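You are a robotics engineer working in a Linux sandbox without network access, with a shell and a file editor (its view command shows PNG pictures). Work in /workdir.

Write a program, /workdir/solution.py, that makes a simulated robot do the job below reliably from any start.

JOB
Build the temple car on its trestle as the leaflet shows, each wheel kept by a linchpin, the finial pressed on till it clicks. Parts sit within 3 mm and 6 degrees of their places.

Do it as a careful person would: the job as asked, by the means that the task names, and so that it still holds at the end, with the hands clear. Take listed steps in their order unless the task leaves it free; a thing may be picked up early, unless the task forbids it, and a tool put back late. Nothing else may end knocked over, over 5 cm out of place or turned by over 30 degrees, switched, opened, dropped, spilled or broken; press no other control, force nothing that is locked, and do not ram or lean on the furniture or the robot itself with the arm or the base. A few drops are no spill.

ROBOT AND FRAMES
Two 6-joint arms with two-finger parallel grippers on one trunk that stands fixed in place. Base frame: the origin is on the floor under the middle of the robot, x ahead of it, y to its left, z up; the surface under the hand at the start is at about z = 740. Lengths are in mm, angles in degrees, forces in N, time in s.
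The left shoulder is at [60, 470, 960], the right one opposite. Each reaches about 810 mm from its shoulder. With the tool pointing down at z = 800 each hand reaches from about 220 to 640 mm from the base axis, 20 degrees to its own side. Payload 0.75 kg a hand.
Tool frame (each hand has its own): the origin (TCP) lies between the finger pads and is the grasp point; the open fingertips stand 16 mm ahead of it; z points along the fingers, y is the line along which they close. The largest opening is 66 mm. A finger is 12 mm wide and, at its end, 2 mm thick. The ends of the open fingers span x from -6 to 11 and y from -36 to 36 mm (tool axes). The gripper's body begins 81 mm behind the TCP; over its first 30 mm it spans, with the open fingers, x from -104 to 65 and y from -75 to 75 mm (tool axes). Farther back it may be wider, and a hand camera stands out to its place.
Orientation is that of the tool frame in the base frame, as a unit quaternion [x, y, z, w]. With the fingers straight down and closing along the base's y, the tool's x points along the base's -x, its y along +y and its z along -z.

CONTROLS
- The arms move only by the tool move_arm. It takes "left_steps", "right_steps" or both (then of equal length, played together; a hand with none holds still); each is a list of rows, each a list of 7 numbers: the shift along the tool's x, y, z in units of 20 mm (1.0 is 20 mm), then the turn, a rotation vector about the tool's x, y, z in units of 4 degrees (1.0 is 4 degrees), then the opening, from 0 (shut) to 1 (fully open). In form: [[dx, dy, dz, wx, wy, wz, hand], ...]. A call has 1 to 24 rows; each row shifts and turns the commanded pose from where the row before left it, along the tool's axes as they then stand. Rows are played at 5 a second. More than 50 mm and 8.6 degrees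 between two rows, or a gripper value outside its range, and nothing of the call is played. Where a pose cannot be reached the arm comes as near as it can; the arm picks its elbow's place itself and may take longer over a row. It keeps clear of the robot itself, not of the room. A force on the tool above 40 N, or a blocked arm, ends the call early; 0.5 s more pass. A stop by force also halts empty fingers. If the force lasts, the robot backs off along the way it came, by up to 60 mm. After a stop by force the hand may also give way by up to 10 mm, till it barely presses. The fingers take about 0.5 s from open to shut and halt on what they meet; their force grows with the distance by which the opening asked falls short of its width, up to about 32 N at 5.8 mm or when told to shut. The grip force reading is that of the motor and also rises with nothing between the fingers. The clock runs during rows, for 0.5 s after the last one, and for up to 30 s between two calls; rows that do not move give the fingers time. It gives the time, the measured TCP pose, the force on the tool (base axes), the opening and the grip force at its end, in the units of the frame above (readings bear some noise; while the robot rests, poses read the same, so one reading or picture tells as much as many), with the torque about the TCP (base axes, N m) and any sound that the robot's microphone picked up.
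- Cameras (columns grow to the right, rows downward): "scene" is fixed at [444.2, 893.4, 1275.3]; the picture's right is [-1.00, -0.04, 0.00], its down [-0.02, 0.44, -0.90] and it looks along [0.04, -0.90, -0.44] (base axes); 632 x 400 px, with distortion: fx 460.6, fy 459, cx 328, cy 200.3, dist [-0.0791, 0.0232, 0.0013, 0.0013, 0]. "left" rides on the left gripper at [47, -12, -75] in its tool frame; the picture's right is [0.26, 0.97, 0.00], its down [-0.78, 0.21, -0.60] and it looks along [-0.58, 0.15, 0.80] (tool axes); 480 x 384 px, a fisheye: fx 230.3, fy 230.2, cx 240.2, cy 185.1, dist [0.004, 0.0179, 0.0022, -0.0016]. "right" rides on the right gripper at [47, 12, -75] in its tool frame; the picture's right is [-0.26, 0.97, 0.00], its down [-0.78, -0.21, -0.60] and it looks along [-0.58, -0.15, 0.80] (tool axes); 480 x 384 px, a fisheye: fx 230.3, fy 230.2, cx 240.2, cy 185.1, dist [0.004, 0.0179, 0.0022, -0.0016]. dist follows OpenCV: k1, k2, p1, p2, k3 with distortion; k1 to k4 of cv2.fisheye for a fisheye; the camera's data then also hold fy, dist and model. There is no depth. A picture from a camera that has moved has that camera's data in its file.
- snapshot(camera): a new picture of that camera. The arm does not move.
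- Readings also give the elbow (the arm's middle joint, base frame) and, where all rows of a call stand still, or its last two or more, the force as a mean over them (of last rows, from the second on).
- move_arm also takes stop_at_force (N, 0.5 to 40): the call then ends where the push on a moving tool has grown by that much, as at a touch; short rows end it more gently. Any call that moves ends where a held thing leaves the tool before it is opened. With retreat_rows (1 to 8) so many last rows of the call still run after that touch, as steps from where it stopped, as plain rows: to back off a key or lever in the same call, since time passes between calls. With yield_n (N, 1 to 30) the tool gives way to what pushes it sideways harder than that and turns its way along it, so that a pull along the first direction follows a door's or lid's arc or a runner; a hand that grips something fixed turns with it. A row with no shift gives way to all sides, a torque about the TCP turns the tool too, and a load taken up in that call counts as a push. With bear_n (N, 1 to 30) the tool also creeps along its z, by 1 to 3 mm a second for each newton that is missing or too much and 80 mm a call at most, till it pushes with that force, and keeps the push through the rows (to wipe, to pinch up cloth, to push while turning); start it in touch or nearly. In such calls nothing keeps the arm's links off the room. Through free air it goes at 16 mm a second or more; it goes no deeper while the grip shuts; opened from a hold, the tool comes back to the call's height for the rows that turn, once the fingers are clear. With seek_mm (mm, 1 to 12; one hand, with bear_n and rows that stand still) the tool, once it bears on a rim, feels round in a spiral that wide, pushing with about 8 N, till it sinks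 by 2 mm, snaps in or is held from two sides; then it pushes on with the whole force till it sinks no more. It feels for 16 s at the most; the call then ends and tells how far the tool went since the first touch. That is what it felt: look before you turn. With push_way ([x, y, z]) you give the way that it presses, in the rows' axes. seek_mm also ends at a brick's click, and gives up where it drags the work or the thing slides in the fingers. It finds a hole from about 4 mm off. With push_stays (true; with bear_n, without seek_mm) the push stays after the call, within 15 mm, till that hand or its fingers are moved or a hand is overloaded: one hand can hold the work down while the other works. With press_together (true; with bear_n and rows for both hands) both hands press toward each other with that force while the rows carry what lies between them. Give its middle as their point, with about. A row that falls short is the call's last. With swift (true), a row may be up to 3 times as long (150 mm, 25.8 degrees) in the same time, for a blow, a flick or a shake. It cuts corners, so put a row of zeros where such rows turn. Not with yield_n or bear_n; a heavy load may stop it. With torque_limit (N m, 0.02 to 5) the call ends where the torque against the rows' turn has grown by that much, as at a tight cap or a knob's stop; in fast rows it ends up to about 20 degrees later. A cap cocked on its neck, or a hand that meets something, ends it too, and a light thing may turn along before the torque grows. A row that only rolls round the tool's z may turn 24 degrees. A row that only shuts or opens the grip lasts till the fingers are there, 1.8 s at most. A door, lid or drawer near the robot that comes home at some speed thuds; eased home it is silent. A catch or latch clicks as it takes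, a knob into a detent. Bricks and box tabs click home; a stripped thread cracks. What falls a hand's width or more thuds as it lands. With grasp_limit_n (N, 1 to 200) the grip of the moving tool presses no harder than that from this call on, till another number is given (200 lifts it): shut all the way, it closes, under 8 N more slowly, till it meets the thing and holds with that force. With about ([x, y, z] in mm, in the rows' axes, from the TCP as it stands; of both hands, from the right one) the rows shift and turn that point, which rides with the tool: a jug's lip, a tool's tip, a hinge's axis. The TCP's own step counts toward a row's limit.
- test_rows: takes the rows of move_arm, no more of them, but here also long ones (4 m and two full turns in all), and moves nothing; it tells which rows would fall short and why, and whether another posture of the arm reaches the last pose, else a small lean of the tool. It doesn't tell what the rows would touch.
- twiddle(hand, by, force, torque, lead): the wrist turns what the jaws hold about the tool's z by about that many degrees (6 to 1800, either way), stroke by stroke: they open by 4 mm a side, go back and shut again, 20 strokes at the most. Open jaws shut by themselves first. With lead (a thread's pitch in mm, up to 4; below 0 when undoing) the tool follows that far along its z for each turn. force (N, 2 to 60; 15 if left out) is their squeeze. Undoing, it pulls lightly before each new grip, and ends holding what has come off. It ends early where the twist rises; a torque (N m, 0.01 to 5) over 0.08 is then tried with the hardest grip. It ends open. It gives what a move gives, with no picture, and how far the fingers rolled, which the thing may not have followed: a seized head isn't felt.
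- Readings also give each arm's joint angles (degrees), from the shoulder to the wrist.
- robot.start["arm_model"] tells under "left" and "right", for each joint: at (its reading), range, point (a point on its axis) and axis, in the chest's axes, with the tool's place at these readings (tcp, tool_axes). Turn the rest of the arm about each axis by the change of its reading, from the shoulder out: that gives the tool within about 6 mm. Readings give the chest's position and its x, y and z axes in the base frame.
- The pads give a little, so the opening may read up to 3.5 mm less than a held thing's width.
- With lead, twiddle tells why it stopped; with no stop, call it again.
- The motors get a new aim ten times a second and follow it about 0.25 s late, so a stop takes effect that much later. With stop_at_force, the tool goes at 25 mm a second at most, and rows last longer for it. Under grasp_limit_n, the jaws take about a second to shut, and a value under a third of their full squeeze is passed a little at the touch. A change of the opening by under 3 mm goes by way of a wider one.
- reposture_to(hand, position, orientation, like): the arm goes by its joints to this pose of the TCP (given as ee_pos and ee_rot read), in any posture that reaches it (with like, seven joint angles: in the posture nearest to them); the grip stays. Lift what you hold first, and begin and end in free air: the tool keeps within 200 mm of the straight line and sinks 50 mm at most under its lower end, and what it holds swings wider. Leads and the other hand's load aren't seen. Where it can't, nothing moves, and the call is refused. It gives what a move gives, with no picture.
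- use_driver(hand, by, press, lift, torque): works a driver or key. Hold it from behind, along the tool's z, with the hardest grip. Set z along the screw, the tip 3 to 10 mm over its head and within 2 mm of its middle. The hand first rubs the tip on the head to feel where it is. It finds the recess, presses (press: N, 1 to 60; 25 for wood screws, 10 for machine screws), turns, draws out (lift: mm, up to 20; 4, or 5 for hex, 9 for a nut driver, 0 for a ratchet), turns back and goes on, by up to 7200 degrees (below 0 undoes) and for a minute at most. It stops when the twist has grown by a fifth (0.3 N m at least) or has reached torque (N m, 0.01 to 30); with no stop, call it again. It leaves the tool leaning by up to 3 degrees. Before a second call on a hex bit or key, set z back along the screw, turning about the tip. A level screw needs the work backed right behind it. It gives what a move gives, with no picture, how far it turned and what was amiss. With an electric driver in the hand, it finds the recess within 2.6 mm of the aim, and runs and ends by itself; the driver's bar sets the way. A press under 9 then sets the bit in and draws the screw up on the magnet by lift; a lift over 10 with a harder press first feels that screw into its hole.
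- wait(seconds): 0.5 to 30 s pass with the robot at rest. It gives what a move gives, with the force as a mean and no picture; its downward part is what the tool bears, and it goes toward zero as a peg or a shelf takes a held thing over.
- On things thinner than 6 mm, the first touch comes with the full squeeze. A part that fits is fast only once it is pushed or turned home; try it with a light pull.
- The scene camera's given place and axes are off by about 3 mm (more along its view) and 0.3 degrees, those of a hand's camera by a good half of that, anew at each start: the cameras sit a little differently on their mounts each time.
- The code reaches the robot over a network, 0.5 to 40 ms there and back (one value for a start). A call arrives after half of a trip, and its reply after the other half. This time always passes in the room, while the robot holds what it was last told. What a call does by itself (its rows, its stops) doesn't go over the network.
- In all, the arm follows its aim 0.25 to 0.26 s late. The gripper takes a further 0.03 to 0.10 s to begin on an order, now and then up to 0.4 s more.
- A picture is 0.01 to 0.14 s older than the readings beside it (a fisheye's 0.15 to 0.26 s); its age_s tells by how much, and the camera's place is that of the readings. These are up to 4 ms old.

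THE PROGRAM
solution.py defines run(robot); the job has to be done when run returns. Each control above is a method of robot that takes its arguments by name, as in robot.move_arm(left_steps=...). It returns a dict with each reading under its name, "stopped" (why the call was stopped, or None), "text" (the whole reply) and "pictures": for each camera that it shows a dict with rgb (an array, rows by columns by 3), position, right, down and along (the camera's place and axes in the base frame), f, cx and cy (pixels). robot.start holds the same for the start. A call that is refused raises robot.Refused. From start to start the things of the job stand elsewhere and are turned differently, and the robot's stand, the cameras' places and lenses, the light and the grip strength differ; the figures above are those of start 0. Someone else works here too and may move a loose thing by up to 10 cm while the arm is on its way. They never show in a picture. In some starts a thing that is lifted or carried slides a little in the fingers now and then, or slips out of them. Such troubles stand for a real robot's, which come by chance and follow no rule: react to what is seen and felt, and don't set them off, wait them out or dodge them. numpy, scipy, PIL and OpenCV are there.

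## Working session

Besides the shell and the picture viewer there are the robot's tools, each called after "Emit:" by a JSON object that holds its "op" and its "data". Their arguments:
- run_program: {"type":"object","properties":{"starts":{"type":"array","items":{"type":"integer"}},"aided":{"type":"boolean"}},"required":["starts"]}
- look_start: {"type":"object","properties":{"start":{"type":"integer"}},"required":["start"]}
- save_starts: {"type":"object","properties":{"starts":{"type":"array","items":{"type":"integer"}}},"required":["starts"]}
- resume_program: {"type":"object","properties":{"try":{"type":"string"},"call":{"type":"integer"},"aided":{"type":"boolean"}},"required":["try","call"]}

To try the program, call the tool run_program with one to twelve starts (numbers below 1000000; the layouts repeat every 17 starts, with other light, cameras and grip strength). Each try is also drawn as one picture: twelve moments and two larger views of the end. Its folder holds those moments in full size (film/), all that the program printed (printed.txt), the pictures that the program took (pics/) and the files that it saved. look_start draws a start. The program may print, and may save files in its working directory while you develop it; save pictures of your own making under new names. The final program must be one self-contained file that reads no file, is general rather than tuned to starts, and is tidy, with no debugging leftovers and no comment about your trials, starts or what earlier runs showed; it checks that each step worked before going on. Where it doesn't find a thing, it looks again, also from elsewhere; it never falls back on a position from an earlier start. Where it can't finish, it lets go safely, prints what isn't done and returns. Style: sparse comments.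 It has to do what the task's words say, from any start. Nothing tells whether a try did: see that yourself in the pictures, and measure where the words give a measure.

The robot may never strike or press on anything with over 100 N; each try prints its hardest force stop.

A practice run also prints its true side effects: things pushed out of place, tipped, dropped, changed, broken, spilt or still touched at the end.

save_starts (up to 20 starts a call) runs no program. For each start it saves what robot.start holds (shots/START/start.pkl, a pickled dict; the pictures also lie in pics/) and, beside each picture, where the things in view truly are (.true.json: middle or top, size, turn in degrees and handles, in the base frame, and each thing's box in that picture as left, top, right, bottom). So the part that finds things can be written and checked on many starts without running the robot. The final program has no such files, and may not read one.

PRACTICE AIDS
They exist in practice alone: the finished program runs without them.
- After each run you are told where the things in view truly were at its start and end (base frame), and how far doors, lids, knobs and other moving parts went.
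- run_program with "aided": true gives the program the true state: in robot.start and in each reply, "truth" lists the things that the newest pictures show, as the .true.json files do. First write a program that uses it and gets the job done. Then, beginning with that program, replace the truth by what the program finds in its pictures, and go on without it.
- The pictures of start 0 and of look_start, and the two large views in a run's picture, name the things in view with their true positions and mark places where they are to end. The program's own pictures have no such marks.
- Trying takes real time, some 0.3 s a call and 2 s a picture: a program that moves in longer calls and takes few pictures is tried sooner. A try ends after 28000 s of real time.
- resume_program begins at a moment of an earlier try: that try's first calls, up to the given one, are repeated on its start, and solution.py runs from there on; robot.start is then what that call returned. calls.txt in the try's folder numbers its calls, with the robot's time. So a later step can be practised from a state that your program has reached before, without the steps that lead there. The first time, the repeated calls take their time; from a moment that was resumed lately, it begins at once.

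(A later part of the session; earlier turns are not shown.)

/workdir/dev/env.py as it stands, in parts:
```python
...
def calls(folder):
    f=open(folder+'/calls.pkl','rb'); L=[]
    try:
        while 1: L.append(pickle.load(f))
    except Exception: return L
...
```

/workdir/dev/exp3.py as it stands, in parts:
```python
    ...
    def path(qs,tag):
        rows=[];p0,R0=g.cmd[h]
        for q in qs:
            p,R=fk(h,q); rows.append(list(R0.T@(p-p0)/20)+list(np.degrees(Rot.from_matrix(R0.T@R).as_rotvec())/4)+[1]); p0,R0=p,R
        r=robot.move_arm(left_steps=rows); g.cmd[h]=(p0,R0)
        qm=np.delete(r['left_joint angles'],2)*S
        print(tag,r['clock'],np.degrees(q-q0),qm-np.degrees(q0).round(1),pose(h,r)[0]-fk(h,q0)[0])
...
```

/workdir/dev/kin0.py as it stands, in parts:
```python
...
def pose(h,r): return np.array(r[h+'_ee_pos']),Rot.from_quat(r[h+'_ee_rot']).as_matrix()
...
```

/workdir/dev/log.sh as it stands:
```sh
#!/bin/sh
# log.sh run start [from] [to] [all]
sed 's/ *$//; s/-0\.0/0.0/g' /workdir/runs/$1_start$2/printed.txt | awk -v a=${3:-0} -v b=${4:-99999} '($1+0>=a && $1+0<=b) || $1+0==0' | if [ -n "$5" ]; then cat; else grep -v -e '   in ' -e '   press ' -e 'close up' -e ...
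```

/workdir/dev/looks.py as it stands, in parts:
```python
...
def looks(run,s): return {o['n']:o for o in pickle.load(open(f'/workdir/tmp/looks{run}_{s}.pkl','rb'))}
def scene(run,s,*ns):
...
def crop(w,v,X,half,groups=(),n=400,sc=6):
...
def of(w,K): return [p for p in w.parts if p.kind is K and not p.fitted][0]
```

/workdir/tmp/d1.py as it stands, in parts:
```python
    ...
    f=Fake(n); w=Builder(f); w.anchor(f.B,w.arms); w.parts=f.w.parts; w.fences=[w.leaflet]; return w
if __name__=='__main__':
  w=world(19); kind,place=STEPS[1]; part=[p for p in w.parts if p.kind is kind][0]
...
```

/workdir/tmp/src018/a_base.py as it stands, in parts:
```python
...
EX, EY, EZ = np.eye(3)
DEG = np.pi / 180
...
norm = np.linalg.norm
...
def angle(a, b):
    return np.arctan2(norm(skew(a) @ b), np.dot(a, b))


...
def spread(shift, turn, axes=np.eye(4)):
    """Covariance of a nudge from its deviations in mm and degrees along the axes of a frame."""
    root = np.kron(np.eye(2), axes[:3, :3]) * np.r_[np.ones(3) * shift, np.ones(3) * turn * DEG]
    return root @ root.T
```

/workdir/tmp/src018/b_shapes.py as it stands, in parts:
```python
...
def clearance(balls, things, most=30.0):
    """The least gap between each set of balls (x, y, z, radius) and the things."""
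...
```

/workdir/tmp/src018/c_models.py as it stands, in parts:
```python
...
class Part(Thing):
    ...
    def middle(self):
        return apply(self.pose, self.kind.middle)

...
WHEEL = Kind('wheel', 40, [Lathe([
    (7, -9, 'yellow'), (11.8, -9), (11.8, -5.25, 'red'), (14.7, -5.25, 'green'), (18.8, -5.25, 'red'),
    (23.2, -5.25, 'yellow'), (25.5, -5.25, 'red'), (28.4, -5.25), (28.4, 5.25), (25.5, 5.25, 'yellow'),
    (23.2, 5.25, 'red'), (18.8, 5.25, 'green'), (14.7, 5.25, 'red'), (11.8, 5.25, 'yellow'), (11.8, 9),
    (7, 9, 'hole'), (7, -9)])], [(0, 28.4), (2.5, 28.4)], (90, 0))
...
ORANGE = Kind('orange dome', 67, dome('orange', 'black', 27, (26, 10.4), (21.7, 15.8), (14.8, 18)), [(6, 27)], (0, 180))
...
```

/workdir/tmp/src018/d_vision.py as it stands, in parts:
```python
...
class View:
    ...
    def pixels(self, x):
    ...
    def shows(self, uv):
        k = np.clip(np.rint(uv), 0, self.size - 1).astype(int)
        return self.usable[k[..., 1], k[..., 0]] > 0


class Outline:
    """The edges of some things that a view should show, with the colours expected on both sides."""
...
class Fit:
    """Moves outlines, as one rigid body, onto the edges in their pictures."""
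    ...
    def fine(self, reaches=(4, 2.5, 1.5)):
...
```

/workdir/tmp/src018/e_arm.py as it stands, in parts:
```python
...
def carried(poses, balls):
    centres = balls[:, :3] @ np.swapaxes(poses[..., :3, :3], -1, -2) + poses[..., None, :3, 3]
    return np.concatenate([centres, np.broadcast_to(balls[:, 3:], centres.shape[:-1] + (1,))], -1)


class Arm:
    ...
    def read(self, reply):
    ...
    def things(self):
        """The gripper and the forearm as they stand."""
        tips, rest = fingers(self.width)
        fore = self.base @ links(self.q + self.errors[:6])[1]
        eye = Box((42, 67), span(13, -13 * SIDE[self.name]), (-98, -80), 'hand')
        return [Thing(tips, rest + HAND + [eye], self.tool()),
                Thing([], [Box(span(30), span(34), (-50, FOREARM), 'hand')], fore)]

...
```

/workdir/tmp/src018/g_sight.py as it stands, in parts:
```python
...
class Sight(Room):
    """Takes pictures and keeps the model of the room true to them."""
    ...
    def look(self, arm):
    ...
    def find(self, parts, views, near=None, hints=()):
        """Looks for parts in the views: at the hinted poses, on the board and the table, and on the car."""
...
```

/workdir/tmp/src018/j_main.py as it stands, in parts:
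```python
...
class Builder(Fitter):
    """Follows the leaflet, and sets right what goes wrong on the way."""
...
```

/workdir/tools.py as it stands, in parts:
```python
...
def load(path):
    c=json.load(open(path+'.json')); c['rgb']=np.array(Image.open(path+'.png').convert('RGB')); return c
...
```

```bash
cd /workdir && dev/log.sh 018 40 690 1110 | head -90
```

```text
691   hold (0.52 0.48) [-1.2 0.5 0.2 -0.1 1.1 0.2]
713 placed roof [0.1 -0.3 -0.4 0.1 0.0 -0.1] 0.59
713 == orange dome [0.0 0.0 154.3] right 2.95 17.95 tilt 164.00 [111.9 -182.3 4.3] 830.90
716 before grasp orange dome [1.7 1.5 -1.0 0.0 0.0 -1.7] 0.52 74.27
724 gripped 54.00 51.00 [0.9 0.5 1.6]
729 handover 2.78 [74.8 37.8 82.3 -77.4 62.2 -20.6]
735   hold (0.47 0.43) [1.6 1.0 -1.8 0.0 0.3 0.0]
744 gripped 54.00 50.80 [-0.6 0.0 -0.5]
759   hold (0.44 0.41 0.40 0.38 0.11 0.07 0.13 0.04) [-0.3 1.7 0.0 -0.5 -0.2 0.1]
784 JAM orange dome [0.7 -0.7 9.1]
803   hold (0.43 0.40 0.40 0.40 0.05 0.11 0.08 0.04) [-0.1 -0.1 0.1 1.0 0.3 0.1]
828 JAM orange dome [0.0 0.4 9.0]
847   hold (0.44 0.41 0.35 0.34 0.08 0.08 0.10 0.05) [0.0 0.3 0.0 1.1 0.1 -0.1]
871 JAM orange dome [-0.2 -0.8 8.8]
890   hold (0.42 0.39 0.38 0.34 0.05 0.10 0.10 0.10) [-0.1 0.2 0.2 0.9 0.1 0.1]
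916 JAM orange dome [0.7 -1.4 8.8]
935   hold (0.42 0.37 0.38 0.37 0.11 0.12 0.08 0.06) [-0.1 0.3 0.0 0.9 0.0 0.1]
960 JAM orange dome [0.9 -0.9 8.8]
979   hold (0.44 0.37 0.38 0.37 0.02 0.16 0.11 0.05) [-0.2 0.6 0.0 0.9 0.5 0.1]
1004 JAM orange dome [0.3 0.4 8.5]
1018 TROUBLE
the orange dome would not go on
1057 == orange dome [0.0 0.0 154.3] left 1.80 16.80 tilt 168.00 [-173.6 88.7 9.0] 1135.10
1059 before grasp orange dome [0.0 0.0 -0.3 0.0 0.0 0.2] 0.82 124.27
1067 gripped 54.00 50.80 [-1.3 -0.2 0.0]
1071 handover 2.60 [-40.0 36.4 101.1 -117.8 62.4 8.8]
1075   hold (0.68 0.64) [0.0 0.5 0.2 0.0 0.1 -0.2]
1085 gripped 54.00 51.60 [0.4 1.0 0.1]
1100   hold (0.70 0.67) [-1.1 1.3 -0.3 -0.1 0.1 -0.6]
the orange dome would not go on
Traceback (most recent call last):
  File "solution.py", line 1785, in run
    try: main(Recorder(robot))
         ~~~~^^^^^^^^^^^^^^^^^
  File "solution.py", line 1743, in main
    while done < len(STEPS) and builder.build(*STEPS[done]):
                                ~~~~~~~~~~~~~^^^^^^^^^^^^^^
  File "solution.py", line 1714, in build
    self.deliver(holders[0], holders[0].load.kind is kind and not strays)
    ~~~~~~~~~~~~^^^^^^^^^^^^^^^^^^^^^^^^^^^^^^^^^^^^^^^^^^^^^^^^^^^^^^^^^
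  File "solution.py", line 1651, in deliver
    return self.put(arm, place, place[:3, 2], part.kind.depth)
           ~~~~~~~~^^^^^^^^^^^^^^^^^^^^^^^^^^^^^^^^^^^^^^^^^^^
  File "solution.py", line 1523, in put
    arm.glide(shifted(target, run_up(axis, depth, 7)), arm.hold, 2)
    ~~~~~~~~~^^^^^^^^^^^^^^^^^^^^^^^^^^^^^^^^^^^^^^^^^^^^^^^^^^^^^^
  File "solution.py", line 963, in glide
    self.step(nudged(start, way * k / count), point)
    ~~~~~~~~~^^^^^^^^^^^^^^^^^^^^^^^^^^^^^^^^^^^^^^^
  File "solution.py", line 954, in step
    self.send(np.linspace(start, end, count + 1)[int(abs(self.way - way)[1] < 0.5):])
    ~~~~~~~~~^^^^^^^^^^^^^^^^^^^^^^^^^^^^^^^^^^^^^^^^^^^^^^^^^^^^^^^^^^^^^^^^^^^^^^^^
  File "solution.py", line 881, in send
    self.call(self.robot.move_arm, **{self.name + '_steps': rows[first:first + 24]})
    ~~~~~~~~~^^^^^^^^^^^^^^^^^^^^^^^^^^^^^^^^^^^^^^^^^^^^^^^^^^^^^^^^^^^^^^^^^^^^^^^
  File "solution.py", line 826, in call
    reply = control(**arguments)
  File "solution.py", line 1781, in call
    assert time.time()-T0<80*60 and s.n<1600,'dev limit'
           ^^^^^^^^^^^^^^^^^^^^^^^^^^^^^^^^^
AssertionError: dev limit

calls 1600 min 52 cpu 92 MB 308
```

```bash
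cd /workdir && dev/log.sh 018 40 755 790 all | head -40; ls runs/018_start40 | head -80 | tr '\n' ' '; cat dev/note.py dev/rec.py
```

```text
758   close up left 0.96 [0.4 -0.5 -0.4] 0.79 38.33 [-25.2 89.1 4.3]
759   close up right 0.80 [0.3 -0.5 0.1] 0.81 27.61 [-173.6 -97.9 70.8]
759   hold (0.44 0.41 0.40 0.38 0.11 0.07 0.13 0.04) [-0.3 1.7 0.0 -0.5 -0.2 0.1]
763    in 74.90 [-0.2 -0.2 75.6] [0.0 0.3 0.0] [0.1 -0.1 -3.2] (1.50 -1.40 -1.20)
764    in 72.90 [0.0 -0.4 70.8] [0.0 0.4 0.2] [0.1 0.1 -2.2] (1.00 -2.00 1.90)
765    in 69.80 [-0.1 0.0 68.3] [-0.1 -0.1 0.0] [0.2 0.1 -1.6] (1.00 -1.10 2.50)
766    in 67.30 [-0.2 0.2 66.3] [-0.2 -0.1 0.1] [0.3 0.0 -1.1] (1.90 -2.00 1.80)
767    in 65.30 [-0.1 0.6 65.6] [-0.2 -0.1 0.1] [0.4 -0.3 -1.3] (1.70 -1.70 2.30)
768    in 63.30 [0.1 0.8 62.5] [-0.1 -0.1 0.0] [0.3 -0.6 -0.9] (1.10 -1.00 2.70)
769    in 61.30 [0.4 0.7 61.1] [-0.2 -0.1 -0.2] [0.1 -0.9 -0.8] (-0.40 0.60 3.40)
770    in 59.30 [0.4 0.3 57.5] [-0.3 -0.2 -0.2] [0.0 -1.0 0.0] (-2.30 2.60 1.40)
771    in 54.30 [0.5 -0.2 55.1] [-0.1 0.0 0.0] [-0.3 -1.0 -0.3] (-0.90 0.90 2.70)
772    in 49.30 [0.0 0.0 50.2] [-0.2 0.2 0.0] [-0.3 -1.0 -0.7] (1.50 -2.40 2.40)
773    in 44.30 [0.8 -0.3 45.6] [-0.1 0.2 -0.1] [-0.7 -0.9 -1.3] (1.90 -1.20 2.50)
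774    in 39.30 [0.0 -0.2 40.0] [-0.1 0.1 0.1] [-0.7 -0.7 -1.6] (2.70 -1.40 1.60)
775    in 34.30 [-0.1 -0.5 35.0] [-0.2 0.1 0.1] [-0.6 -0.5 -1.9] (1.10 0.20 1.80)
776    in 29.30 [-0.9 0.3 30.9] [-0.1 0.2 0.3] [-0.2 -0.7 -2.7] (1.10 -1.40 1.50)
777    in 24.40 [-0.8 -0.3 24.3] [0.2 0.2 0.2] [0.2 -0.5 -2.6] (2.30 -1.90 3.30)
778    in 19.40 [0.2 0.2 17.0] [0.1 -0.2 0.0] [0.1 -0.7 -1.5] (-4.90 2.30 1.90)
779    in 14.40 [0.6 0.1 13.7] [0.2 -0.2 0.0] [-0.2 -0.7 -1.2] (-0.10 0.30 2.20)
780    in 9.40 [0.7 0.1 9.6] [0.3 -0.1 0.0] [-0.5 -0.8 -1.2] (2.90 -0.10 2.90)
781    in 4.40 [0.6 -0.3 9.1] [0.7 0.0 -0.1] [-0.8 -0.6 -3.3] (3.50 -1.00 3.90)
782    in 2.60 [0.8 -0.6 9.1] [0.9 0.1 -0.2] [-1.2 -0.3 -6.2] (0.50 0.50 8.20)
783    in 2.60 [0.7 -0.6 9.1] [0.9 0.1 -0.2] [-1.5 -0.1 -6.6] (0.60 1.00 8.40)
784    in 2.60 [0.7 -0.7 9.1] [0.9 0.1 -0.2] [-1.8 0.2 -6.6] (0.40 0.30 8.80)
784 JAM orange dome [0.7 -0.7 9.1]
the orange dome would not go on
the orange dome would not go on
Traceback (most recent call last):
  File "solution.py", line 1785, in run
    try: main(Recorder(robot))
         ~~~~^^^^^^^^^^^^^^^^^
  File "solution.py", line 1743, in main
    while done < len(STEPS) and builder.build(*STEPS[done]):
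                                ~~~~~~~~~~~~~^^^^^^^^^^^^^^
  File "solution.py", line 1714, in build
    self.deliver(holders[0], holders[0].load.kind is kind and not strays)
    ~~~~~~~~~~~~^^^^^^^^^^^^^^^^^^^^^^^^^^^^^^^^^^^^^^^^^^^^^^^^^^^^^^^^^
  File "solution.py", line 1651, in deliver
    return self.put(arm, place, place[:3, 2], part.kind.depth)
calls.pkl calls.txt film film.png pics printed.txt sketch0.png sketch1.png sketch2.png solution.py def _fmt(x):
    if isinstance(x,(float,np.floating)): return f'{x:.2f}'
    if isinstance(x,np.ndarray) and x.ndim==1: return '['+' '.join(f'{v:.1f}' for v in x)+']'
    if isinstance(x,(list,tuple)): return '('+' '.join(map(_fmt,x))+')'
    return str(x)
COUNT=[0]; SK=[]
def note(*a): print(COUNT[0],*map(_fmt,a))
def sketch(w,views,part,n=200):
    row=[]
    for v in (list(views)*2)[:2]:
        im=cv2.resize(v.raw,None,fx=3,fy=3,interpolation=cv2.INTER_CUBIC)
        for th,cols in(([part],((0,255,255),(255,0,255))),([w.car]+[p for p in w.parts if p.fitted and p.kind in(ROOF,PILLAR) and p is not part],((0,255,0),(0,0,255)))):
            o=Outline(v,th,w.things()+v.hands+[w.leaflet],2.5)
            if not len(o.x): continue
            uv,nm=o.project(o.x); miss,cl=o.search(uv,nm,1.5)
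            for a,m,c in zip(uv,miss,cl): cv2.circle(im,tuple((((a+.5)*3-.5)*8).astype(int).tolist()),4,cols[not(c>.3 and abs(m)<1)],-1,cv2.LINE_AA,3)
        X=part.middle-part.pose[:3,2]*7; z=X-v.pose[:3,3]; x=unit(np.cross(z,EZ)); y=unit(np.cross(z,x)); g=np.linspace(-1,1,n)*(0.85*part.kind.size+18)
        t=lookup(im,(v.pixels(X+g[None,:,None]*x+g[:,None,None]*y)+.5)*3-.5).copy(); cv2.putText(t,str(COUNT[0]),(2,12),0,.45,(255,255,255)); row.append(t)
    SK.append(np.hstack(row)); k=(len(SK)-1)//24; T=SK[24*k:]; T=T+[0*T[0]]*(-len(T)%4)
    cv2.imwrite(SKPATH+f'sketch{k}.png',np.vstack([np.hstack(T[i:i+4]) for i in range(0,len(T),4)])[...,::-1])
SKPATH=''
import pickle,time,traceback,zlib
np.set_printoptions(suppress=True,precision=1,linewidth=200)
T0=time.time()
class Recorder:
    """logs every call and reply so that a try can be replayed offline"""
    def __init__(s,robot):
        s.robot,s.start,s.Refused=robot,robot.start,robot.Refused; s.f=open('calls.pkl','wb'); s.n=0; s.put(('start',{},dict(robot.start)))
    def put(s,x): pickle.dump(x,s.f); s.f.flush()
    def __getattr__(s,name):
        def call(**k):
            assert time.time()-T0<80*60 and s.n<1600,'dev limit'
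            r=getattr(s.robot,name)(**k); s.n+=1; COUNT[0]=s.n; s.last=r; s.put((name,k,dict(r))); return r
        return call
def run(robot):
    try: main(Recorder(robot))
    except Exception: print(traceback.format_exc())
    import resource; print('calls',COUNT[0],'min',round((time.time()-T0)/60),'cpu',round(time.process_time()),'MB',resource.getrusage(0).ru_maxrss//1024); print(' '*3000)
```

View /workdir/runs/018_start40/sketch1.png

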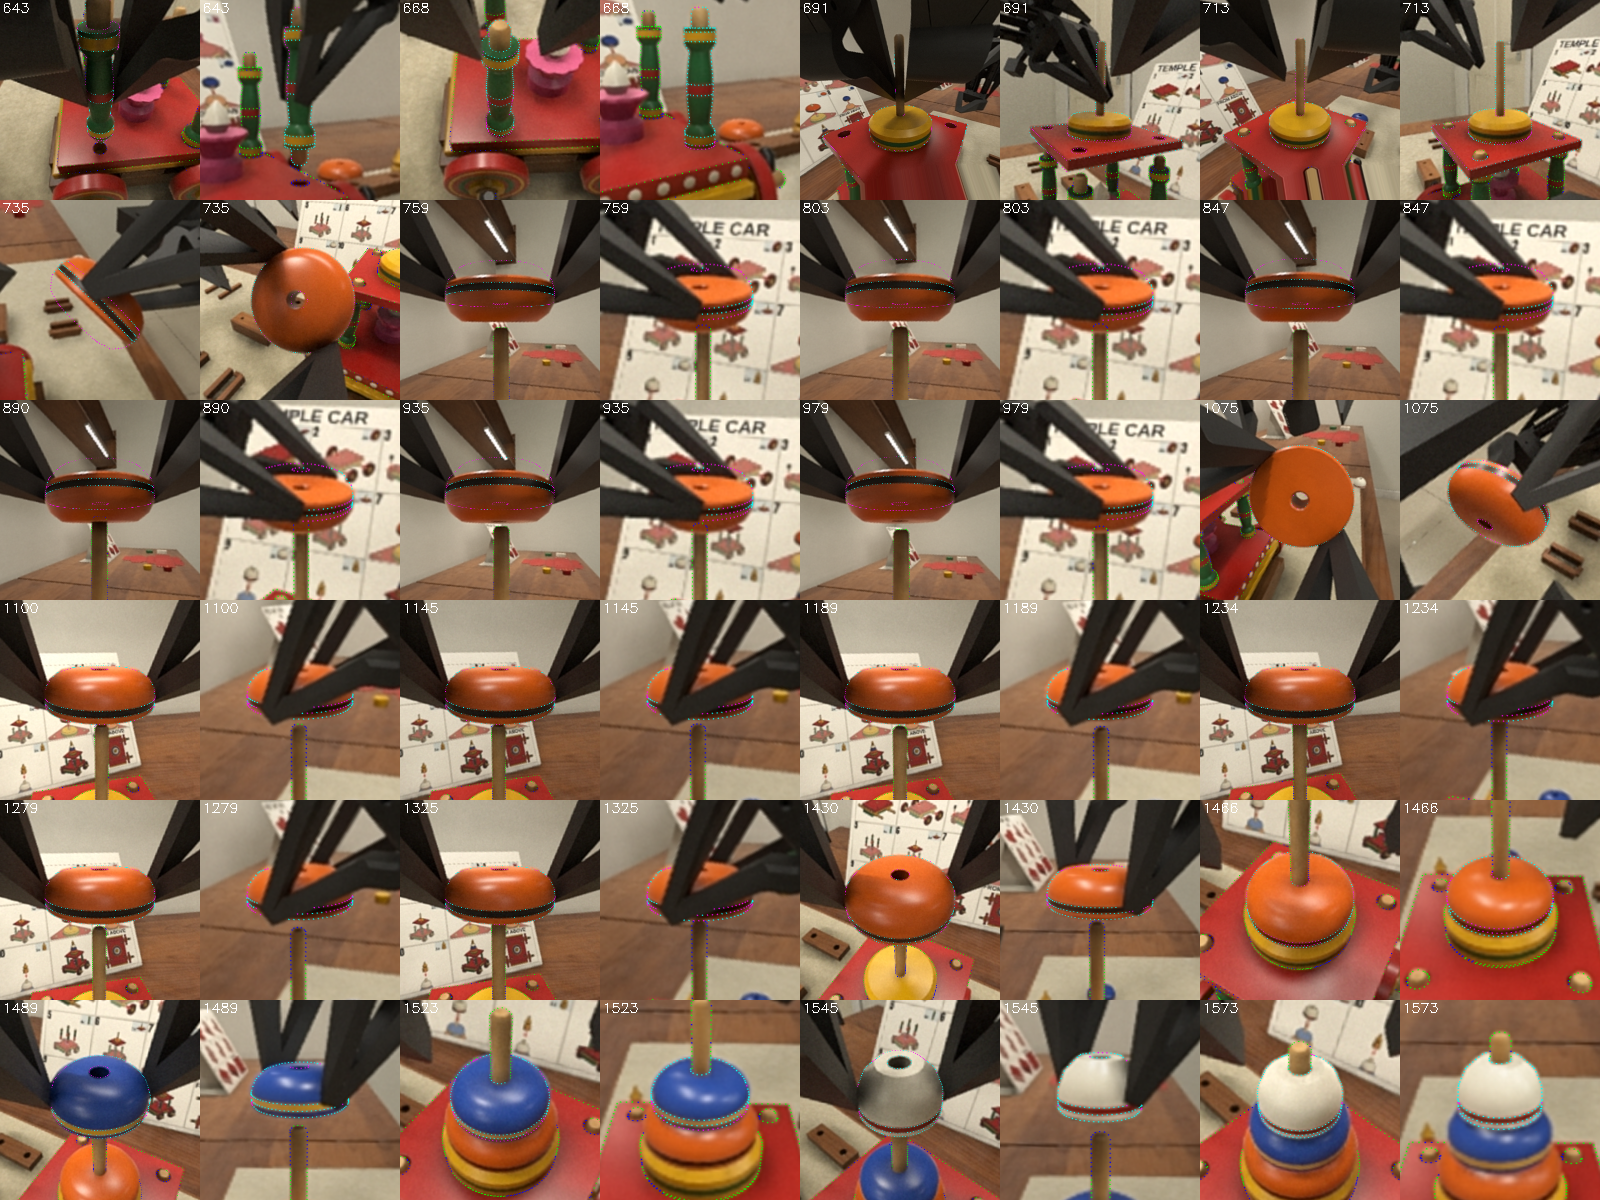

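```bash
cd /workdir && dev/log.sh 018 40 1100 1700 | grep -v -e '^ ' | head -60; cat dev/looks.py; cat tmp/c2.py
```

```text
the orange dome would not go on
1100   hold (0.70 0.67) [-1.1 1.3 -0.3 -0.1 0.1 -0.6]
1125 JAM orange dome [0.4 0.6 3.5]
1145   hold (0.70 0.66) [-0.2 -0.1 0.2 0.3 0.1 0.1]
1169 JAM orange dome [0.6 0.5 3.9]
1189   hold (0.70 0.65) [-0.4 -0.6 0.2 0.0 0.2 0.4]
1214 JAM orange dome [-0.2 0.4 3.3]
1234   hold (0.67 0.63) [-0.2 0.0 -0.5 -0.2 -0.2 0.1]
1259 JAM orange dome [0.6 0.1 3.7]
1279   hold (0.70 0.65) [-0.1 0.3 0.0 -0.1 0.1 -0.2]
1305 JAM orange dome [1.0 0.7 3.6]
1325   hold (0.68 0.65) [-0.1 0.5 -0.2 0.0 0.0 -0.3]
1351 JAM orange dome [0.8 1.6 3.6]
1366 TROUBLE
the orange dome would not go on
1407 == orange dome [0.0 0.0 154.3] right 4.21 4.21 tilt 24.00 [-165.6 49.4 9.2] 1440.00
1410 before grasp orange dome [1.2 -0.5 0.2 0.1 0.6 -0.2] 0.72 147.28
1419 gripped 54.00 52.20 [0.8 0.2 -1.0]
1430   hold (0.66 0.62) [-1.9 -0.3 0.1 0.6 -0.3 0.0]
1466 placed orange dome [0.4 0.0 0.6 0.6 -0.6 -0.3] 0.56
1466 == blue dome [0.0 0.0 172.3] right 3.41 3.41 tilt 24.00 [2.0 -280.9 8.8] 1500.90
1469 before grasp blue dome [-0.1 -0.3 0.1 -0.8 -0.1 0.1] 0.72 126.82
1477 gripped 44.00 41.20 [-0.4 -0.2 0.0]
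1489   hold (0.78 0.76) [-1.0 -0.2 0.4 -1.1 0.5 0.1]
1523 placed blue dome [0.6 0.7 0.3 0.5 -0.6 0.2] 0.79
1523 == white dome [0.0 0.0 189.3] right 3.01 3.01 tilt 24.00 [-192.3 -372.2 11.4] 1557.70
1525 before grasp white dome [0.6 -1.2 0.2 0.3 0.0 0.0] 0.88 106.52
1533 gripped 34.00 32.80 [-1.0 0.0 0.9]
1545   hold (0.91 0.86) [-0.7 0.0 0.1 -0.8 -0.1 0.1]
1573 placed white dome [0.3 0.1 0.0 -0.4 -0.1 0.2] 0.92
1573 == finial [0.0 0.0 211.3] right 3.06 3.06 tilt 48.00 [79.0 -242.3 18.1] 1609.70
1576 before grasp finial [0.1 -0.8 -0.1 0.0 -0.1 0.0] 0.72 74.19
1584 gripped 17.40 16.50 [0.0 -0.1 -0.5]
1597   hold (0.52 0.55) [-1.0 0.3 1.0 -0.4 2.1 0.2]
Traceback (most recent call last):
AssertionError: dev limit

calls 1600 min 52 cpu 92 MB 308

exec(open('/workdir/dev/env.py').read())
KN={K.name:K for K in KINDS}
class _R: start=pickle.load(open('/workdir/shots/0/start.pkl','rb'))
@functools.cache
def looks(run,s): return {o['n']:o for o in pickle.load(open(f'/workdir/tmp/looks{run}_{s}.pkl','rb'))}
def scene(run,s,*ns):
    w=Fitter(_R); V=[]; w.fences=[w.leaflet]
    for n in ns:
        o=looks(run,s)[n]; v=View(o['pic']); v.pose=o['pose']; v.balance(o['white']); v.o=o
        for name,(tool,width,fore) in zip(SIDE,o['hands']):
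            tips,rest=fingers(width); v.hands=v.hands+[Thing(tips,rest+HAND+[Box((42,67),span(13,-13*SIDE[name]),(-98,-80),'hand')],tool),Thing([],[Box(span(30),span(34),(-50,FOREARM),'hand')],fore)]
        v.hide(v.hands); V.append(v)
    w.parts=[]; w.held=None
    for k,pose,placed,held in o['parts']:
        p=Part(KN[k],pose); p.fitted=placed; w.parts.append(p)
        if held: w.held=p
    return w,V
def crop(w,v,X,half,groups=(),n=400,sc=6):
    im=cv2.resize(v.raw,None,fx=sc,fy=sc,interpolation=cv2.INTER_CUBIC)
    for th in groups:
        o=Outline(v,th,w.things()+v.hands+[w.leaflet],2)
        if not len(o.x): continue
        uv,nm=o.project(o.x); miss,cl=o.search(uv,nm,1.5)
        for a,m,c,b in zip(uv,miss,cl,o.bold): cv2.circle(im,tuple((((a+.5)*sc-.5)*8).astype(int).tolist()),int(2+8*b),(0,255,255) if c>.3 and abs(m)<1 else (255,0,255),-1,cv2.LINE_AA,3)
    z=X-v.pose[:3,3]; x=unit(np.cross(z,EZ)); y=unit(np.cross(z,x)); g=np.linspace(-1,1,n)*half
    return lookup(im,(v.pixels(X+g[None,:,None]*x+g[:,None,None]*y)+.5)*sc-.5).copy()
def nearest(w,v,K): return min((p for p in w.parts if p.kind is K and p.pose is not None),key=lambda p:norm(p.middle-apply(v.hands[2*(v.o['cam']=='right')].pose,(0,0,50))))
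def state(run,s,n=None):
    """the builder as it stood at a look"""
    L=looks(run,s); o=L[max(k for k in L if n is None or k<=n)]; w=Builder(_R); w.fences=[w.leaflet]; w.parts=[]; w.trunk.pose=o['trunk']
    for a,x in zip(w.arms,o['arms']): a.q,a.errors,a.base,a.mount=x
    for k,pose,placed,held in o['parts']:
        p=Part(KN[k],pose); p.fitted=placed; w.parts.append(p)
    return w
def of(w,K): return [p for p in w.parts if p.kind is K and not p.fitted][0]
import sys,glob as _g
run_,s=sys.argv[1:3]
exec(open('/workdir/dev/env.py').read().replace('/workdir/src/',f'/workdir/tmp/src{run_}/'))
# replay a run and keep every look with the state of the parts
out=[]; note=lambda *a:None; sketch=lambda *a:None; print_=print; print=lambda *a:None
old=Sight.look
def look(w,arm):
    pre=arm.tool()@arm.mount; v=old(w,arm)
    out.append(dict(n=COUNT[0],pic=dict(w.robot.last['pictures'][arm.name]),pose=v.pose,pre=pre,white=arm.white,cam=arm.name,hands=[(a.tool(),a.width,a.base@links(a.q+a.errors[:6])[1]) for a in w.arms],
        parts=[(p.kind.name,p.pose,p.fitted,any(a.load is p for a in w.arms)) for p in w.parts],truth=w.robot.last.get('truth'),share=v.share,q=arm.q,arms=[(a.q,a.errors,a.base,a.mount) for a in w.arms],trunk=w.trunk.pose))
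    if len(sys.argv)>3 and COUNT[0]>=int(sys.argv[3]): raise EOFError
    return v
Sight.look=look
try: run(Replay(f'/workdir/runs/{run_}_start{s}'))
except BaseException as e: print_('ended',COUNT[0],repr(e)[:100])
pickle.dump(out,open(f'/workdir/tmp/looks{run_}_{s}.pkl','wb'))
print_(s,len(out))
```

```bash
cd /workdir && python tmp/c2.py 018 40 && dev/log.sh 018 40 0 60 all | head -30; cat dev/env.py | head -60
```

```text
ended 1601 EOFError()
40 134
26 errors ([0.2 0.1 0.5 -0.8 -1.6 -0.2 -5.5 9.3 3.2 0.0 -0.4 0.1] [-0.5 0.7 -1.2 2.8 3.0 -1.7 15.4 0.3 1.3 0.3 0.0 -0.3]) ([-457.5 523.3 203.2] [-448.6 -421.7 201.3])
26 found roof 0.93 ([30.4 325.1 53.0] [0.0 0.0 1.0])
26 found orange dome 0.88 ([111.9 -182.3 4.3] [0.0 0.0 -1.0])
26 found blue dome 1.25 ([2.0 -280.9 8.8] [0.0 0.0 1.0])
26 found lotus seat 0.76 ([21.1 421.1 23.7] [0.0 0.0 1.0])
26 found wheel 0.63 ([-166.3 42.6 29.5] [-1.0 0.3 0.0])
26 found wheel 0.60 ([-85.1 -150.9 27.9] [1.0 -0.1 0.0])
26 found wheel 0.51 ([-125.1 -215.2 27.9] [0.0 -1.0 0.0])
26 found wheel 0.61 ([-193.2 201.9 28.1] [0.8 0.6 0.0])
26 found finial 1.21 ([79.0 -242.3 18.1] [0.0 0.0 1.0])
26 found white dome 0.94 ([-192.3 -372.2 11.4] [0.0 0.0 1.0])
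26 == wheel [48.0 63.2 31.8] left 2.26 1.75 tilt -60.00 [-193.2 201.9 28.1] 41.80
28 before grasp wheel [-0.5 -0.4 0.9 0.2 -0.4 -0.3] 0.81 601.73
36 gripped 56.80 56.00 [1.3 0.1 0.6]
48   close up left 0.48 [-0.1 0.0 -0.3] 0.71 6.96 [-25.7 98.5 49.6]
49   close up right 0.80 [0.1 -0.1 0.1] 0.85 32.93 [-218.4 -55.4 131.1]
49   hold (0.59 0.55) [0.0 0.0 0.6 -0.2 0.0 0.0]
54    in 45.30 [0.0 45.3 -0.8] [0.0 -0.2 0.0] [1.1 -1.4 1.7] (-11.70 8.00 2.10)
55    in 43.30 [1.7 44.0 -0.1] [0.1 0.0 -0.1] [0.3 -1.7 1.7] (-11.50 7.70 1.30)
56    in 41.30 [1.5 40.9 -0.2] [0.1 0.0 -0.1] [-0.4 -1.5 1.8] (-10.90 7.70 1.40)
57    in 39.30 [0.5 39.4 -0.5] [0.1 0.0 -0.1] [-0.6 -1.6 2.1] (-10.60 8.70 1.60)
58    in 37.30 [0.6 37.4 0.1] [0.1 0.0 -0.1] [-0.9 -1.6 2.0] (-12.10 8.50 1.90)
59    in 35.30 [0.3 36.7 0.1] [0.1 -0.1 -0.2] [-1.0 -2.2 2.0] (-11.60 9.70 2.10)
60    in 33.30 [0.1 32.9 0.4] [0.1 0.0 -0.1] [-1.0 -2.0 1.8] (-11.70 9.20 2.20)
the orange dome would not go on
the orange dome would not go on
Traceback (most recent call last):
  File "solution.py", line 1785, in run
    try: main(Recorder(robot))
         ~~~~^^^^^^^^^^^^^^^^^
import sys,pickle,time,glob
sys.path.insert(0,'/workdir')
from tools import mont,zoom
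for f in sorted(glob.glob('/workdir/src/*.py')): exec(compile(open(f).read(),f,'exec'))
np.set_printoptions(suppress=True,linewidth=200,precision=2)
def plot(series,w=600,h=170,title='',lim=None):
    im=np.full((h,w,3),255,np.uint8); lo=min(np.nanmin(s) for s in series); hi=max(np.nanmax(s) for s in series)+1e-9
    if lim: lo,hi=lim
    y0=int(h-5-(0-lo)/(hi-lo)*(h-20)); cv2.line(im,(0,y0),(w,y0),(190,190,190))
    for s,c in zip(series,[(255,0,0),(0,150,0),(0,0,255),(0,0,0),(200,0,200)]):
        p=np.c_[np.linspace(5,w-5,len(s)),h-5-(np.array(s)-lo)/(hi-lo)*(h-20)].astype(np.int32); cv2.polylines(im,[p],False,c,1)
        for a in p: cv2.circle(im,tuple(map(int,a)),1,c)
    cv2.putText(im,f'{title} {lo:.2f}..{hi:.2f}',(5,12),0,.45,(0,0,0)); im[-1]=0; im[:,-1]=0; return im
def draw(view,outs,scale=2,flip=True):
    im=cv2.resize(view.raw,None,fx=scale,fy=scale,interpolation=cv2.INTER_CUBIC)
    for o in outs:
        uv,n=o.project(o.x); miss,cl=o.search(uv,n,1.5) if len(uv) else ([],[])
        for a,m,c in zip(uv,miss,cl):
            q=(a+.5)*scale-.5
            cv2.circle(im,(int(q[0]*8),int(q[1]*8)),6,(0,255,255) if c>0.3 and abs(m)<1 else (255,0,255),-1,cv2.LINE_AA,3)
    return np.ascontiguousarray(im[::-1,::-1]) if flip and view.fisheye else im
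def calls(folder):
    f=open(folder+'/calls.pkl','rb'); L=[]
    try:
        while 1: L.append(pickle.load(f))
    except Exception: return L
class Replay:
    """answers with the recorded replies; resynchronises at pictures"""
    class Refused(Exception): pass
    def __init__(s,folder): s.L=calls(folder); s.start=s.L[0][2]; s.n=0
    def __getattr__(s,name):
        def call(**k):
            s.n+=1; COUNT[0]=s.n
            if s.n>=len(s.L): raise EOFError
            assert s.L[s.n][0]==name,(s.n,name,s.L[s.n][0])
            s.last=s.L[s.n][2]; return s.last
        return call
exec(open('/workdir/dev/note.py').read()); SKPATH='/workdir/tmp/'
```

```bash
cd /workdir && cat > tmp/e1.py <<'E'
exec(open('/workdir/dev/looks.py').read())
L=looks('018',40); print(sorted(L)[:20])
ns=[n for n in sorted(L) if n<=26]
w,V=scene('018',40,*ns,28); p=of(w,ORANGE); ims=[]
for v in V:
    uv=v.pixels(p.middle)
    if v.shows(uv) and norm(v.pose[:3,3]-p.middle)<420: ims.append(crop(w,v,p.middle,50,[[p]],300))
for n in (716,735):
    w,V=scene('018',40,n); p=of(w,ORANGE); ims.append(crop(w,V[0],p.middle,50,[[p]],300))
print(len(ims))
ims+= [0*ims[0]]*(-len(ims)%4)
cv2.imwrite('tmp/e1.png',np.vstack([np.hstack(ims[i:i+4]) for i in range(0,len(ims),4)])[...,::-1])
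for t in L[716]['truth'] or []:
    if 'orange' in str(t): print(t)
E
python tmp/e1.py
```

```text
[4, 6, 8, 10, 12, 14, 16, 18, 20, 22, 24, 26, 28, 48, 49, 75, 76, 79, 100, 101]
5
{'name': 'orange dome', 'centre': [627.0, -233.0, 767.0], 'size': [54.0, 51.0, 18.0], 'yaw': -158.0, 'tilt': 0, 'foot_top_z': [758.0, 776.0]}
```

View /workdir/tmp/e1.png

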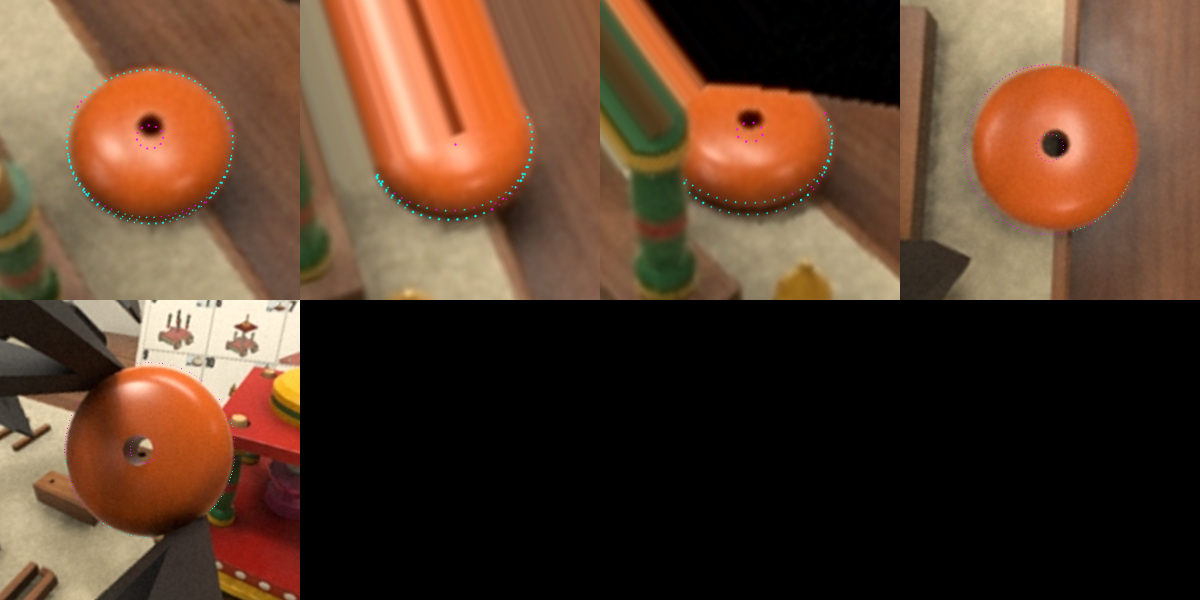

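```bash
cd /workdir && cat > tmp/e2.py <<'E'
exec(open('/workdir/dev/looks.py').read())
L=looks('018',40)
ns=[n for n in sorted(L) if 8<=n<=26]
w,V=scene('018',40,*ns,28); V=V[:-1]; p=of(w,ORANGE)
oj=Sight.judge
def judge(self,part,ev,cov):
    g=part.middle,part.pose[:3,2].copy(); s=oj(self,part,ev,cov)
    fit=Fit([Outline(e.view,[part],self.things()+e.view.hands,2) for e in ev],part.middle,spread(.01,.01)).fine((1.5,))
    print(g[0],g[1],'->',part.middle,part.pose[:3,2],round(s,2),round(fit.share,2),round(fit.count),len(ev),clearance(carried(part.pose[None], part.kind.balls), self.things(part), 12.0)[0].round(1)); return s
Sight.judge=judge
w.find([p],V)
E
python tmp/e2.py
```

```text
[ 118.95 -176.02   -3.98] [0. 0. 1.] -> [ 119.05 -174.46   -3.95] [-0. -0.  1.] 0.73 0.38 45 4 -8.3
[ 116.19 -177.12   -8.  ] [-0. -0. -1.] -> [ 117.14 -175.9    -7.92] [-0.  0. -1.] 0.65 0.38 51 4 -9.5
[ 113.03 -180.31    5.93] [0. 0. 1.] -> [ 113.25 -180.22    6.11] [-0. -0.  1.] 0.91 0.55 111 4 -2.1
[ 111.75 -181.99    4.58] [-0. -0. -1.] -> [ 111.87 -182.32    4.33] [ 0.  0. -1.] 0.95 0.66 141 4 -3.7
[ 114.33 -179.37    5.27] [-0.07 -0.07  0.99] -> [ 112.44 -181.1     7.52] [-0.14 -0.11  0.98] 1.02 0.71 149 4 -4.7
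[ 116.62 -176.31   -6.04] [ 0.14  0.14 -0.98] -> [ 114.48 -179.31   -2.86] [ 0.22  0.17 -0.96] 0.88 0.62 94 4 -9.2
0 found orange dome 0.88 ([111.9 -182.3 4.3] [0.0 0.0 -1.0])
```

```bash
cd /workdir && ls tmp/looks* | tr '\n' ' '; ls -d tmp/src0* | tr '\n' ' '; ls runs | tr '\n' ' '; df -h /workdir | tail -1; du -sh runs tmp
```

```text
tmp/looks016_0.pkl tmp/looks016_1.pkl tmp/looks016_3.pkl tmp/looks016_4.pkl tmp/looks017_34.pkl tmp/looks017_35.pkl tmp/looks017_36.pkl tmp/looks017_41.pkl tmp/looks017_42.pkl tmp/looks018_40.pkl tmp/src016 tmp/src017 tmp/src018 002_start1 003_start0 004_start0 005_start0 006_start0 007_start1 007_start2 007_start3 008_start0 009_start0 010_start0 011_start0 012_start0 012_start3 012_start8 013_start17 013_start18 013_start19 013_start21 013_start22 013_start24 013_start25 013_start26 013_start27 013_start28 013_start29 013_start30 014_start19 014_start22 014_start24 014_start27 015_start0 015_start1 015_start3 015_start4 016_start0 016_start1 016_start3 016_start4 017_start34 017_start35 017_start36 017_start37 017_start39 017_start41 017_start42 017_start44 018_start38 018_start40 018_start43 018_start45 018_start46 018_start47 018_start48 018_start49 018_start50 018_start52 018_start58 018_start59 /dev/vda        252G  4.8G   77G   6% /
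2.9G	runs
469M	tmp
```

```bash
cd /workdir && mkdir -p tmp/sv && cat > dev/mksurvey.py <<'E'
import pickle,glob,os,sys
for d in sorted(glob.glob('/workdir/runs/0*_start*')):
    r,s=os.path.basename(d).split('_start')
    if int(r)<16 and r!='013' or os.path.exists(f'/workdir/tmp/sv/{r}_{s}.pkl') or not os.path.exists(d+'/calls.pkl'): continue
    f=open(d+'/calls.pkl','rb'); start=pickle.load(f)[2]; out=[]; last=start
    try:
        while len(out)<12:
            name,k,rep=pickle.load(f)
            if name=='snapshot': out.append((k['camera'],{a:b for a,b in last.items() if a!='pictures'},rep))
            else: last=rep
    except EOFError: pass
    pickle.dump((start,out),open(f'/workdir/tmp/sv/{r}_{s}.pkl','wb')); print(r,s,len(out),end='; ')
E
python dev/mksurvey.py; python - <<'E'
import pickle
st,out=pickle.load(open('/workdir/tmp/sv/018_40.pkl','rb'))
T={}
for rep in [st]+[o[2] for o in out]:
    for t in rep.get('truth') or []: T[t['name']]=t
for t in T.values(): print(t)
E
```

```text
013 17 8; 013 18 12; 013 19 12; 013 21 12; 013 22 12; 013 24 12; 013 25 12; 013 26 7; 013 27 12; 013 28 12; 013 29 12; 013 30 12; 016 0 12; 016 1 12; 016 3 12; 016 4 12; 017 34 12; 017 35 12; 017 36 12; 017 37 12; 017 39 12; 017 41 12; 017 42 12; 017 44 12; 018 38 12; 018 40 12; 018 43 12; 018 45 12; 018 46 12; 018 47 12; 018 48 12; 018 49 12; 018 50 12; 018 52 12; 018 58 12; 018 59 12; {'name': 'red wheel', 'centre': [389.0, -267.0, 786.0], 'size': [18.0, 57.0, 57.0], 'yaw': -90.0, 'tilt': 0, 'foot_top_z': [758.0, 815.0]}
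{'name': 'black linchpin', 'centre': [479.0, -257.0, 779.0], 'size': [12.0, 12.0, 36.0], 'yaw': -90.0, 'tilt': 0, 'foot_top_z': [761.0, 797.0]}
{'name': 'green pillar', 'centre': [569.0, -262.0, 806.0], 'size': [18.0, 18.0, 90.0], 'yaw': -90.0, 'tilt': 0, 'foot_top_z': [761.0, 851.0]}
{'name': 'lotus seat', 'centre': [535.0, 369.0, 782.0], 'size': [36.0, 35.0, 48.0], 'yaw': -178.0, 'tilt': 0, 'foot_top_z': [758.0, 806.0]}
{'name': 'car roof', 'centre': [544.0, 273.0, 812.0], 'size': [104.0, 104.0, 91.0], 'yaw': -90.0, 'tilt': 0, 'foot_top_z': [767.0, 858.0]}
{'name': 'orange dome', 'centre': [627.0, -233.0, 767.0], 'size': [54.0, 51.0, 18.0], 'yaw': -158.0, 'tilt': 0, 'foot_top_z': [758.0, 776.0]}
{'name': 'blue dome', 'centre': [516.0, -333.0, 766.0], 'size': [44.0, 42.0, 17.0], 'yaw': 76.0, 'tilt': 0, 'foot_top_z': [758.0, 775.0]}
```

```bash
cd /workdir && python - <<'E'
import pickle
st,out=pickle.load(open('/workdir/tmp/sv/018_40.pkl','rb'))
T={}
for rep in [st]+[o[2] for o in out]:
    print(len(rep.get('truth') or []),end=' ')
    for t in rep.get('truth') or []: T[t['name'],tuple(t['centre'])]=t
print()
for t in T.values(): print(t['name'],t['centre'],t.get('tilt'))
E
ls shots | tr '\n' ' '; python - <<'E'
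import json,glob
for f in sorted(glob.glob('/workdir/shots/6/pics/*.true.json')):
    d=json.load(open(f)); print(f,type(d), len(d), str(d)[:200])
E
```

```text
16 16 16 16 16 16 16 16 16 16 16 16 16 
red wheel [348.0, -10.0, 786.0] 0
black linchpin [479.0, 108.0, 779.0] 0
red wheel [321.0, 150.0, 786.0] 0
black linchpin [479.0, 153.0, 779.0] 0
red wheel [429.0, -203.0, 786.0] 0
black linchpin [479.0, -212.0, 779.0] 0
red wheel [389.0, -267.0, 786.0] 0
black linchpin [479.0, -257.0, 779.0] 0
green pillar [569.0, 103.0, 806.0] 0
green pillar [569.0, 158.0, 806.0] 0
green pillar [569.0, -207.0, 806.0] 0
green pillar [569.0, -262.0, 806.0] 0
lotus seat [535.0, 369.0, 782.0] 0
car roof [544.0, 273.0, 812.0] 0
orange dome [627.0, -233.0, 767.0] 0
blue dome [516.0, -333.0, 766.0] 0
0 1 10 11 12 13 14 15 16 2 3 4 5 6 7 8 9 /workdir/shots/6/pics/000_left.true.json <class 'dict'> 2 {'time_s': 0.0, 'things': [{'name': 'red wheel', 'centre': [348.0, -10.0, 786.0], 'size': [18.0, 57.0, 57.0], 'yaw': 164.0, 'tilt': 0, 'foot_top_z': [758.0, 815.0], 'box': [142, 51, 190, 85]}, {'name'
/workdir/shots/6/pics/000_right.true.json <class 'dict'> 2 {'time_s': 0.0, 'things': [{'name': 'red wheel', 'centre': [348.0, -10.0, 786.0], 'size': [18.0, 57.0, 57.0], 'yaw': 164.0, 'tilt': 0, 'foot_top_z': [758.0, 815.0], 'box': [338, 79, 373, 96]}, {'name'
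/workdir/shots/6/pics/000_scene.true.json <class 'dict'> 2 {'time_s': 0.0, 'things': [{'name': 'red wheel', 'centre': [348.0, -10.0, 786.0], 'size': [18.0, 57.0, 57.0], 'yaw': 164.0, 'tilt': 0, 'foot_top_z': [758.0, 815.0], 'box': [290, 193, 301, 220]}, {'nam
```

```bash
cd /workdir && cat > dev/regress.py <<'E'
# survey regression: python dev/regress.py [names]
exec(open('/workdir/dev/env.py').read())
import os
OFF={2:(0,100),4:(50,0),5:(0,-100),6:(0,-100),9:(0,-100),7:(0,50),16:(0,50),8:(50,-50)}
NAME={'wheel':'red wheel','lotus seat':'lotus seat','roof':'car roof','orange dome':'orange dome','blue dome':'blue dome','white dome':'white dome','finial':'finial'}
def load(name):
    st,out=pickle.load(open(f'/workdir/tmp/sv/{name}.pkl','rb'))
    class R:
        start=st
        def snapshot(s,camera): return s.rep
    r=R(); w=Builder(r); V=[]
    for cam,last,r.rep in out:
        for a in w.arms: a.read(last)
        V.append(w.look(w.arms[cam=='right']))
    w.fences=[w.leaflet]
    T=[t for t in out[-1][2].get('truth') or []]
    for rep in [o[2] for o in out[::-1]]:
        T+=[t for t in rep.get('truth') or [] if t['name'] not in [u['name'] for u in T]]
    return w,[v for v in V[2:] if v],T
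if __name__=='__main__':
    names=sys.argv[1:] or sorted(f[:-4] for f in os.listdir('/workdir/tmp/sv') if f not in('013_17.pkl','013_26.pkl'))
    if names[0] in '01': names=sorted(f[:-4] for f in os.listdir('/workdir/tmp/sv') if f not in('013_17.pkl','013_26.pkl'))[int(names[0])::2]
    for name in names:
        w,V,T=load(name); S=[]; note=lambda *a:S.append(a[2]); L=int(name.split('_')[1])%17
        O=np.r_[np.add((514,48),OFF.get(L,(0,0))),758]
        P=[p for p in w.parts if p.pose is None]; t0=time.process_time(); w.find(P,V); out=[]
        for p,s in zip(P,S):
            if p.pose is None: out.append(f'{p.kind.name} MISSING'); continue
            c=[t for t in T if NAME[p.kind.name] in t['name']]; tilt=angle(p.pose[:3,2],EZ)/DEG
            if not c: 
                if s<0.6 or tilt>5: out.append(f'{p.kind.name[:6]} ? {s:.2f} {p.middle.round()} t{tilt:.0f}')
                continue
            t=min(c,key=lambda t:norm(t['centre']-O-p.middle)); e=norm(t['centre']-O-p.middle)
            if p.kind is WHEEL: tilt=abs(tilt-90)
            if e>3 or s<0.45 or abs(tilt-t['tilt'])>6 and (p.kind is not WHEEL or tilt>6): out.append(f'{p.kind.name[:6]} {s:.2f} e{e:.1f} t{tilt:.0f}/{t["tilt"]}')
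        print(name,f'L{L} {time.process_time()-t0:.0f}s',' | '.join(out),flush=True)
E
export OMP_NUM_THREADS=1 OPENBLAS_NUM_THREADS=1; (python dev/regress.py 0 > tmp/r0.txt 2>&1 &  python dev/regress.py 1 > tmp/r1.txt 2>&1; wait); sort -k2,2V tmp/r0.txt tmp/r1.txt | tee tmp/reg_a.txt
```

```text
016_0 L0 21s wheel MISSING
017_34 L0 21s wheel 0.39 e1.0 t0/0
013_18 L1 18s lotus  0.39 e18.6 t86/86
016_1 L1 14s 
017_35 L1 14s 
018_52 L1 17s wheel MISSING
013_19 L2 12s white  ? 0.56 [  -4. -444.  -12.] t46
017_36 L2 21s 
016_3 L3 18s 
017_37 L3 16s 
013_21 L4 28s wheel 0.44 e0.5 t1/0
016_4 L4 23s wheel 0.42 e1.1 t0/0 | finial ? 0.52 [  -9. -362.    2.] t23
018_38 L4 31s orange 0.66 e3.6 t0/0 | wheel 0.45 e0.2 t0/0 | wheel 0.45 e0.9 t0/0 | wheel 0.39 e4.8 t2/0 | white  ? 0.57 [  67. -422.   13.] t0
013_22 L5 30s wheel MISSING
017_39 L5 22s wheel 0.28 e0.4 t0/0
018_40 L6 16s orange 0.88 e5.0 t180/0
013_24 L7 25s blue d 0.41 e15.2 t0/50 | white dome MISSING
017_41 L7 21s wheel 0.28 e4.0 t0/0
018_58 L7 24s white  ? 0.50 [-150. -316.   10.] t0
013_25 L8 39s wheel 0.43 e1.4 t0/0 | wheel MISSING | wheel MISSING
017_42 L8 15s blue d 1.02 e1.7 t7/0
018_59 L8 26s wheel 0.54 e3.2 t4/0 | wheel 0.30 e3.0 t0/0
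018_43 L9 17s lotus  0.90 e3.4 t0/0
013_27 L10 16s 
017_44 L10 12s 
013_28 L11 37s orange 0.75 e1.0 t28/36 | lotus seat MISSING | wheel 0.38 e4.7 t0/0 | wheel 0.37 e1.6 t0/0 | white  ? 0.49 [-125.  -76.   12.] t0
018_45 L11 21s orange 0.80 e0.9 t30/36 | lotus seat MISSING
013_29 L12 21s blue d 0.41 e19.8 t43/46 | white  ? 0.76 [-215. -294.   -7.] t54
018_46 L12 24s blue d 0.41 e17.2 t41/46 | white  ? 1.07 [-214. -291.    1.] t49
013_30 L13 17s white  ? 0.65 [ 166. -160.   -8.] t180
018_47 L13 24s white  ? 0.45 [163. 427.  -7.] t0
018_48 L14 19s 
018_49 L15 27s wheel 0.38 e0.5 t0/0
018_50 L16 13s 
```

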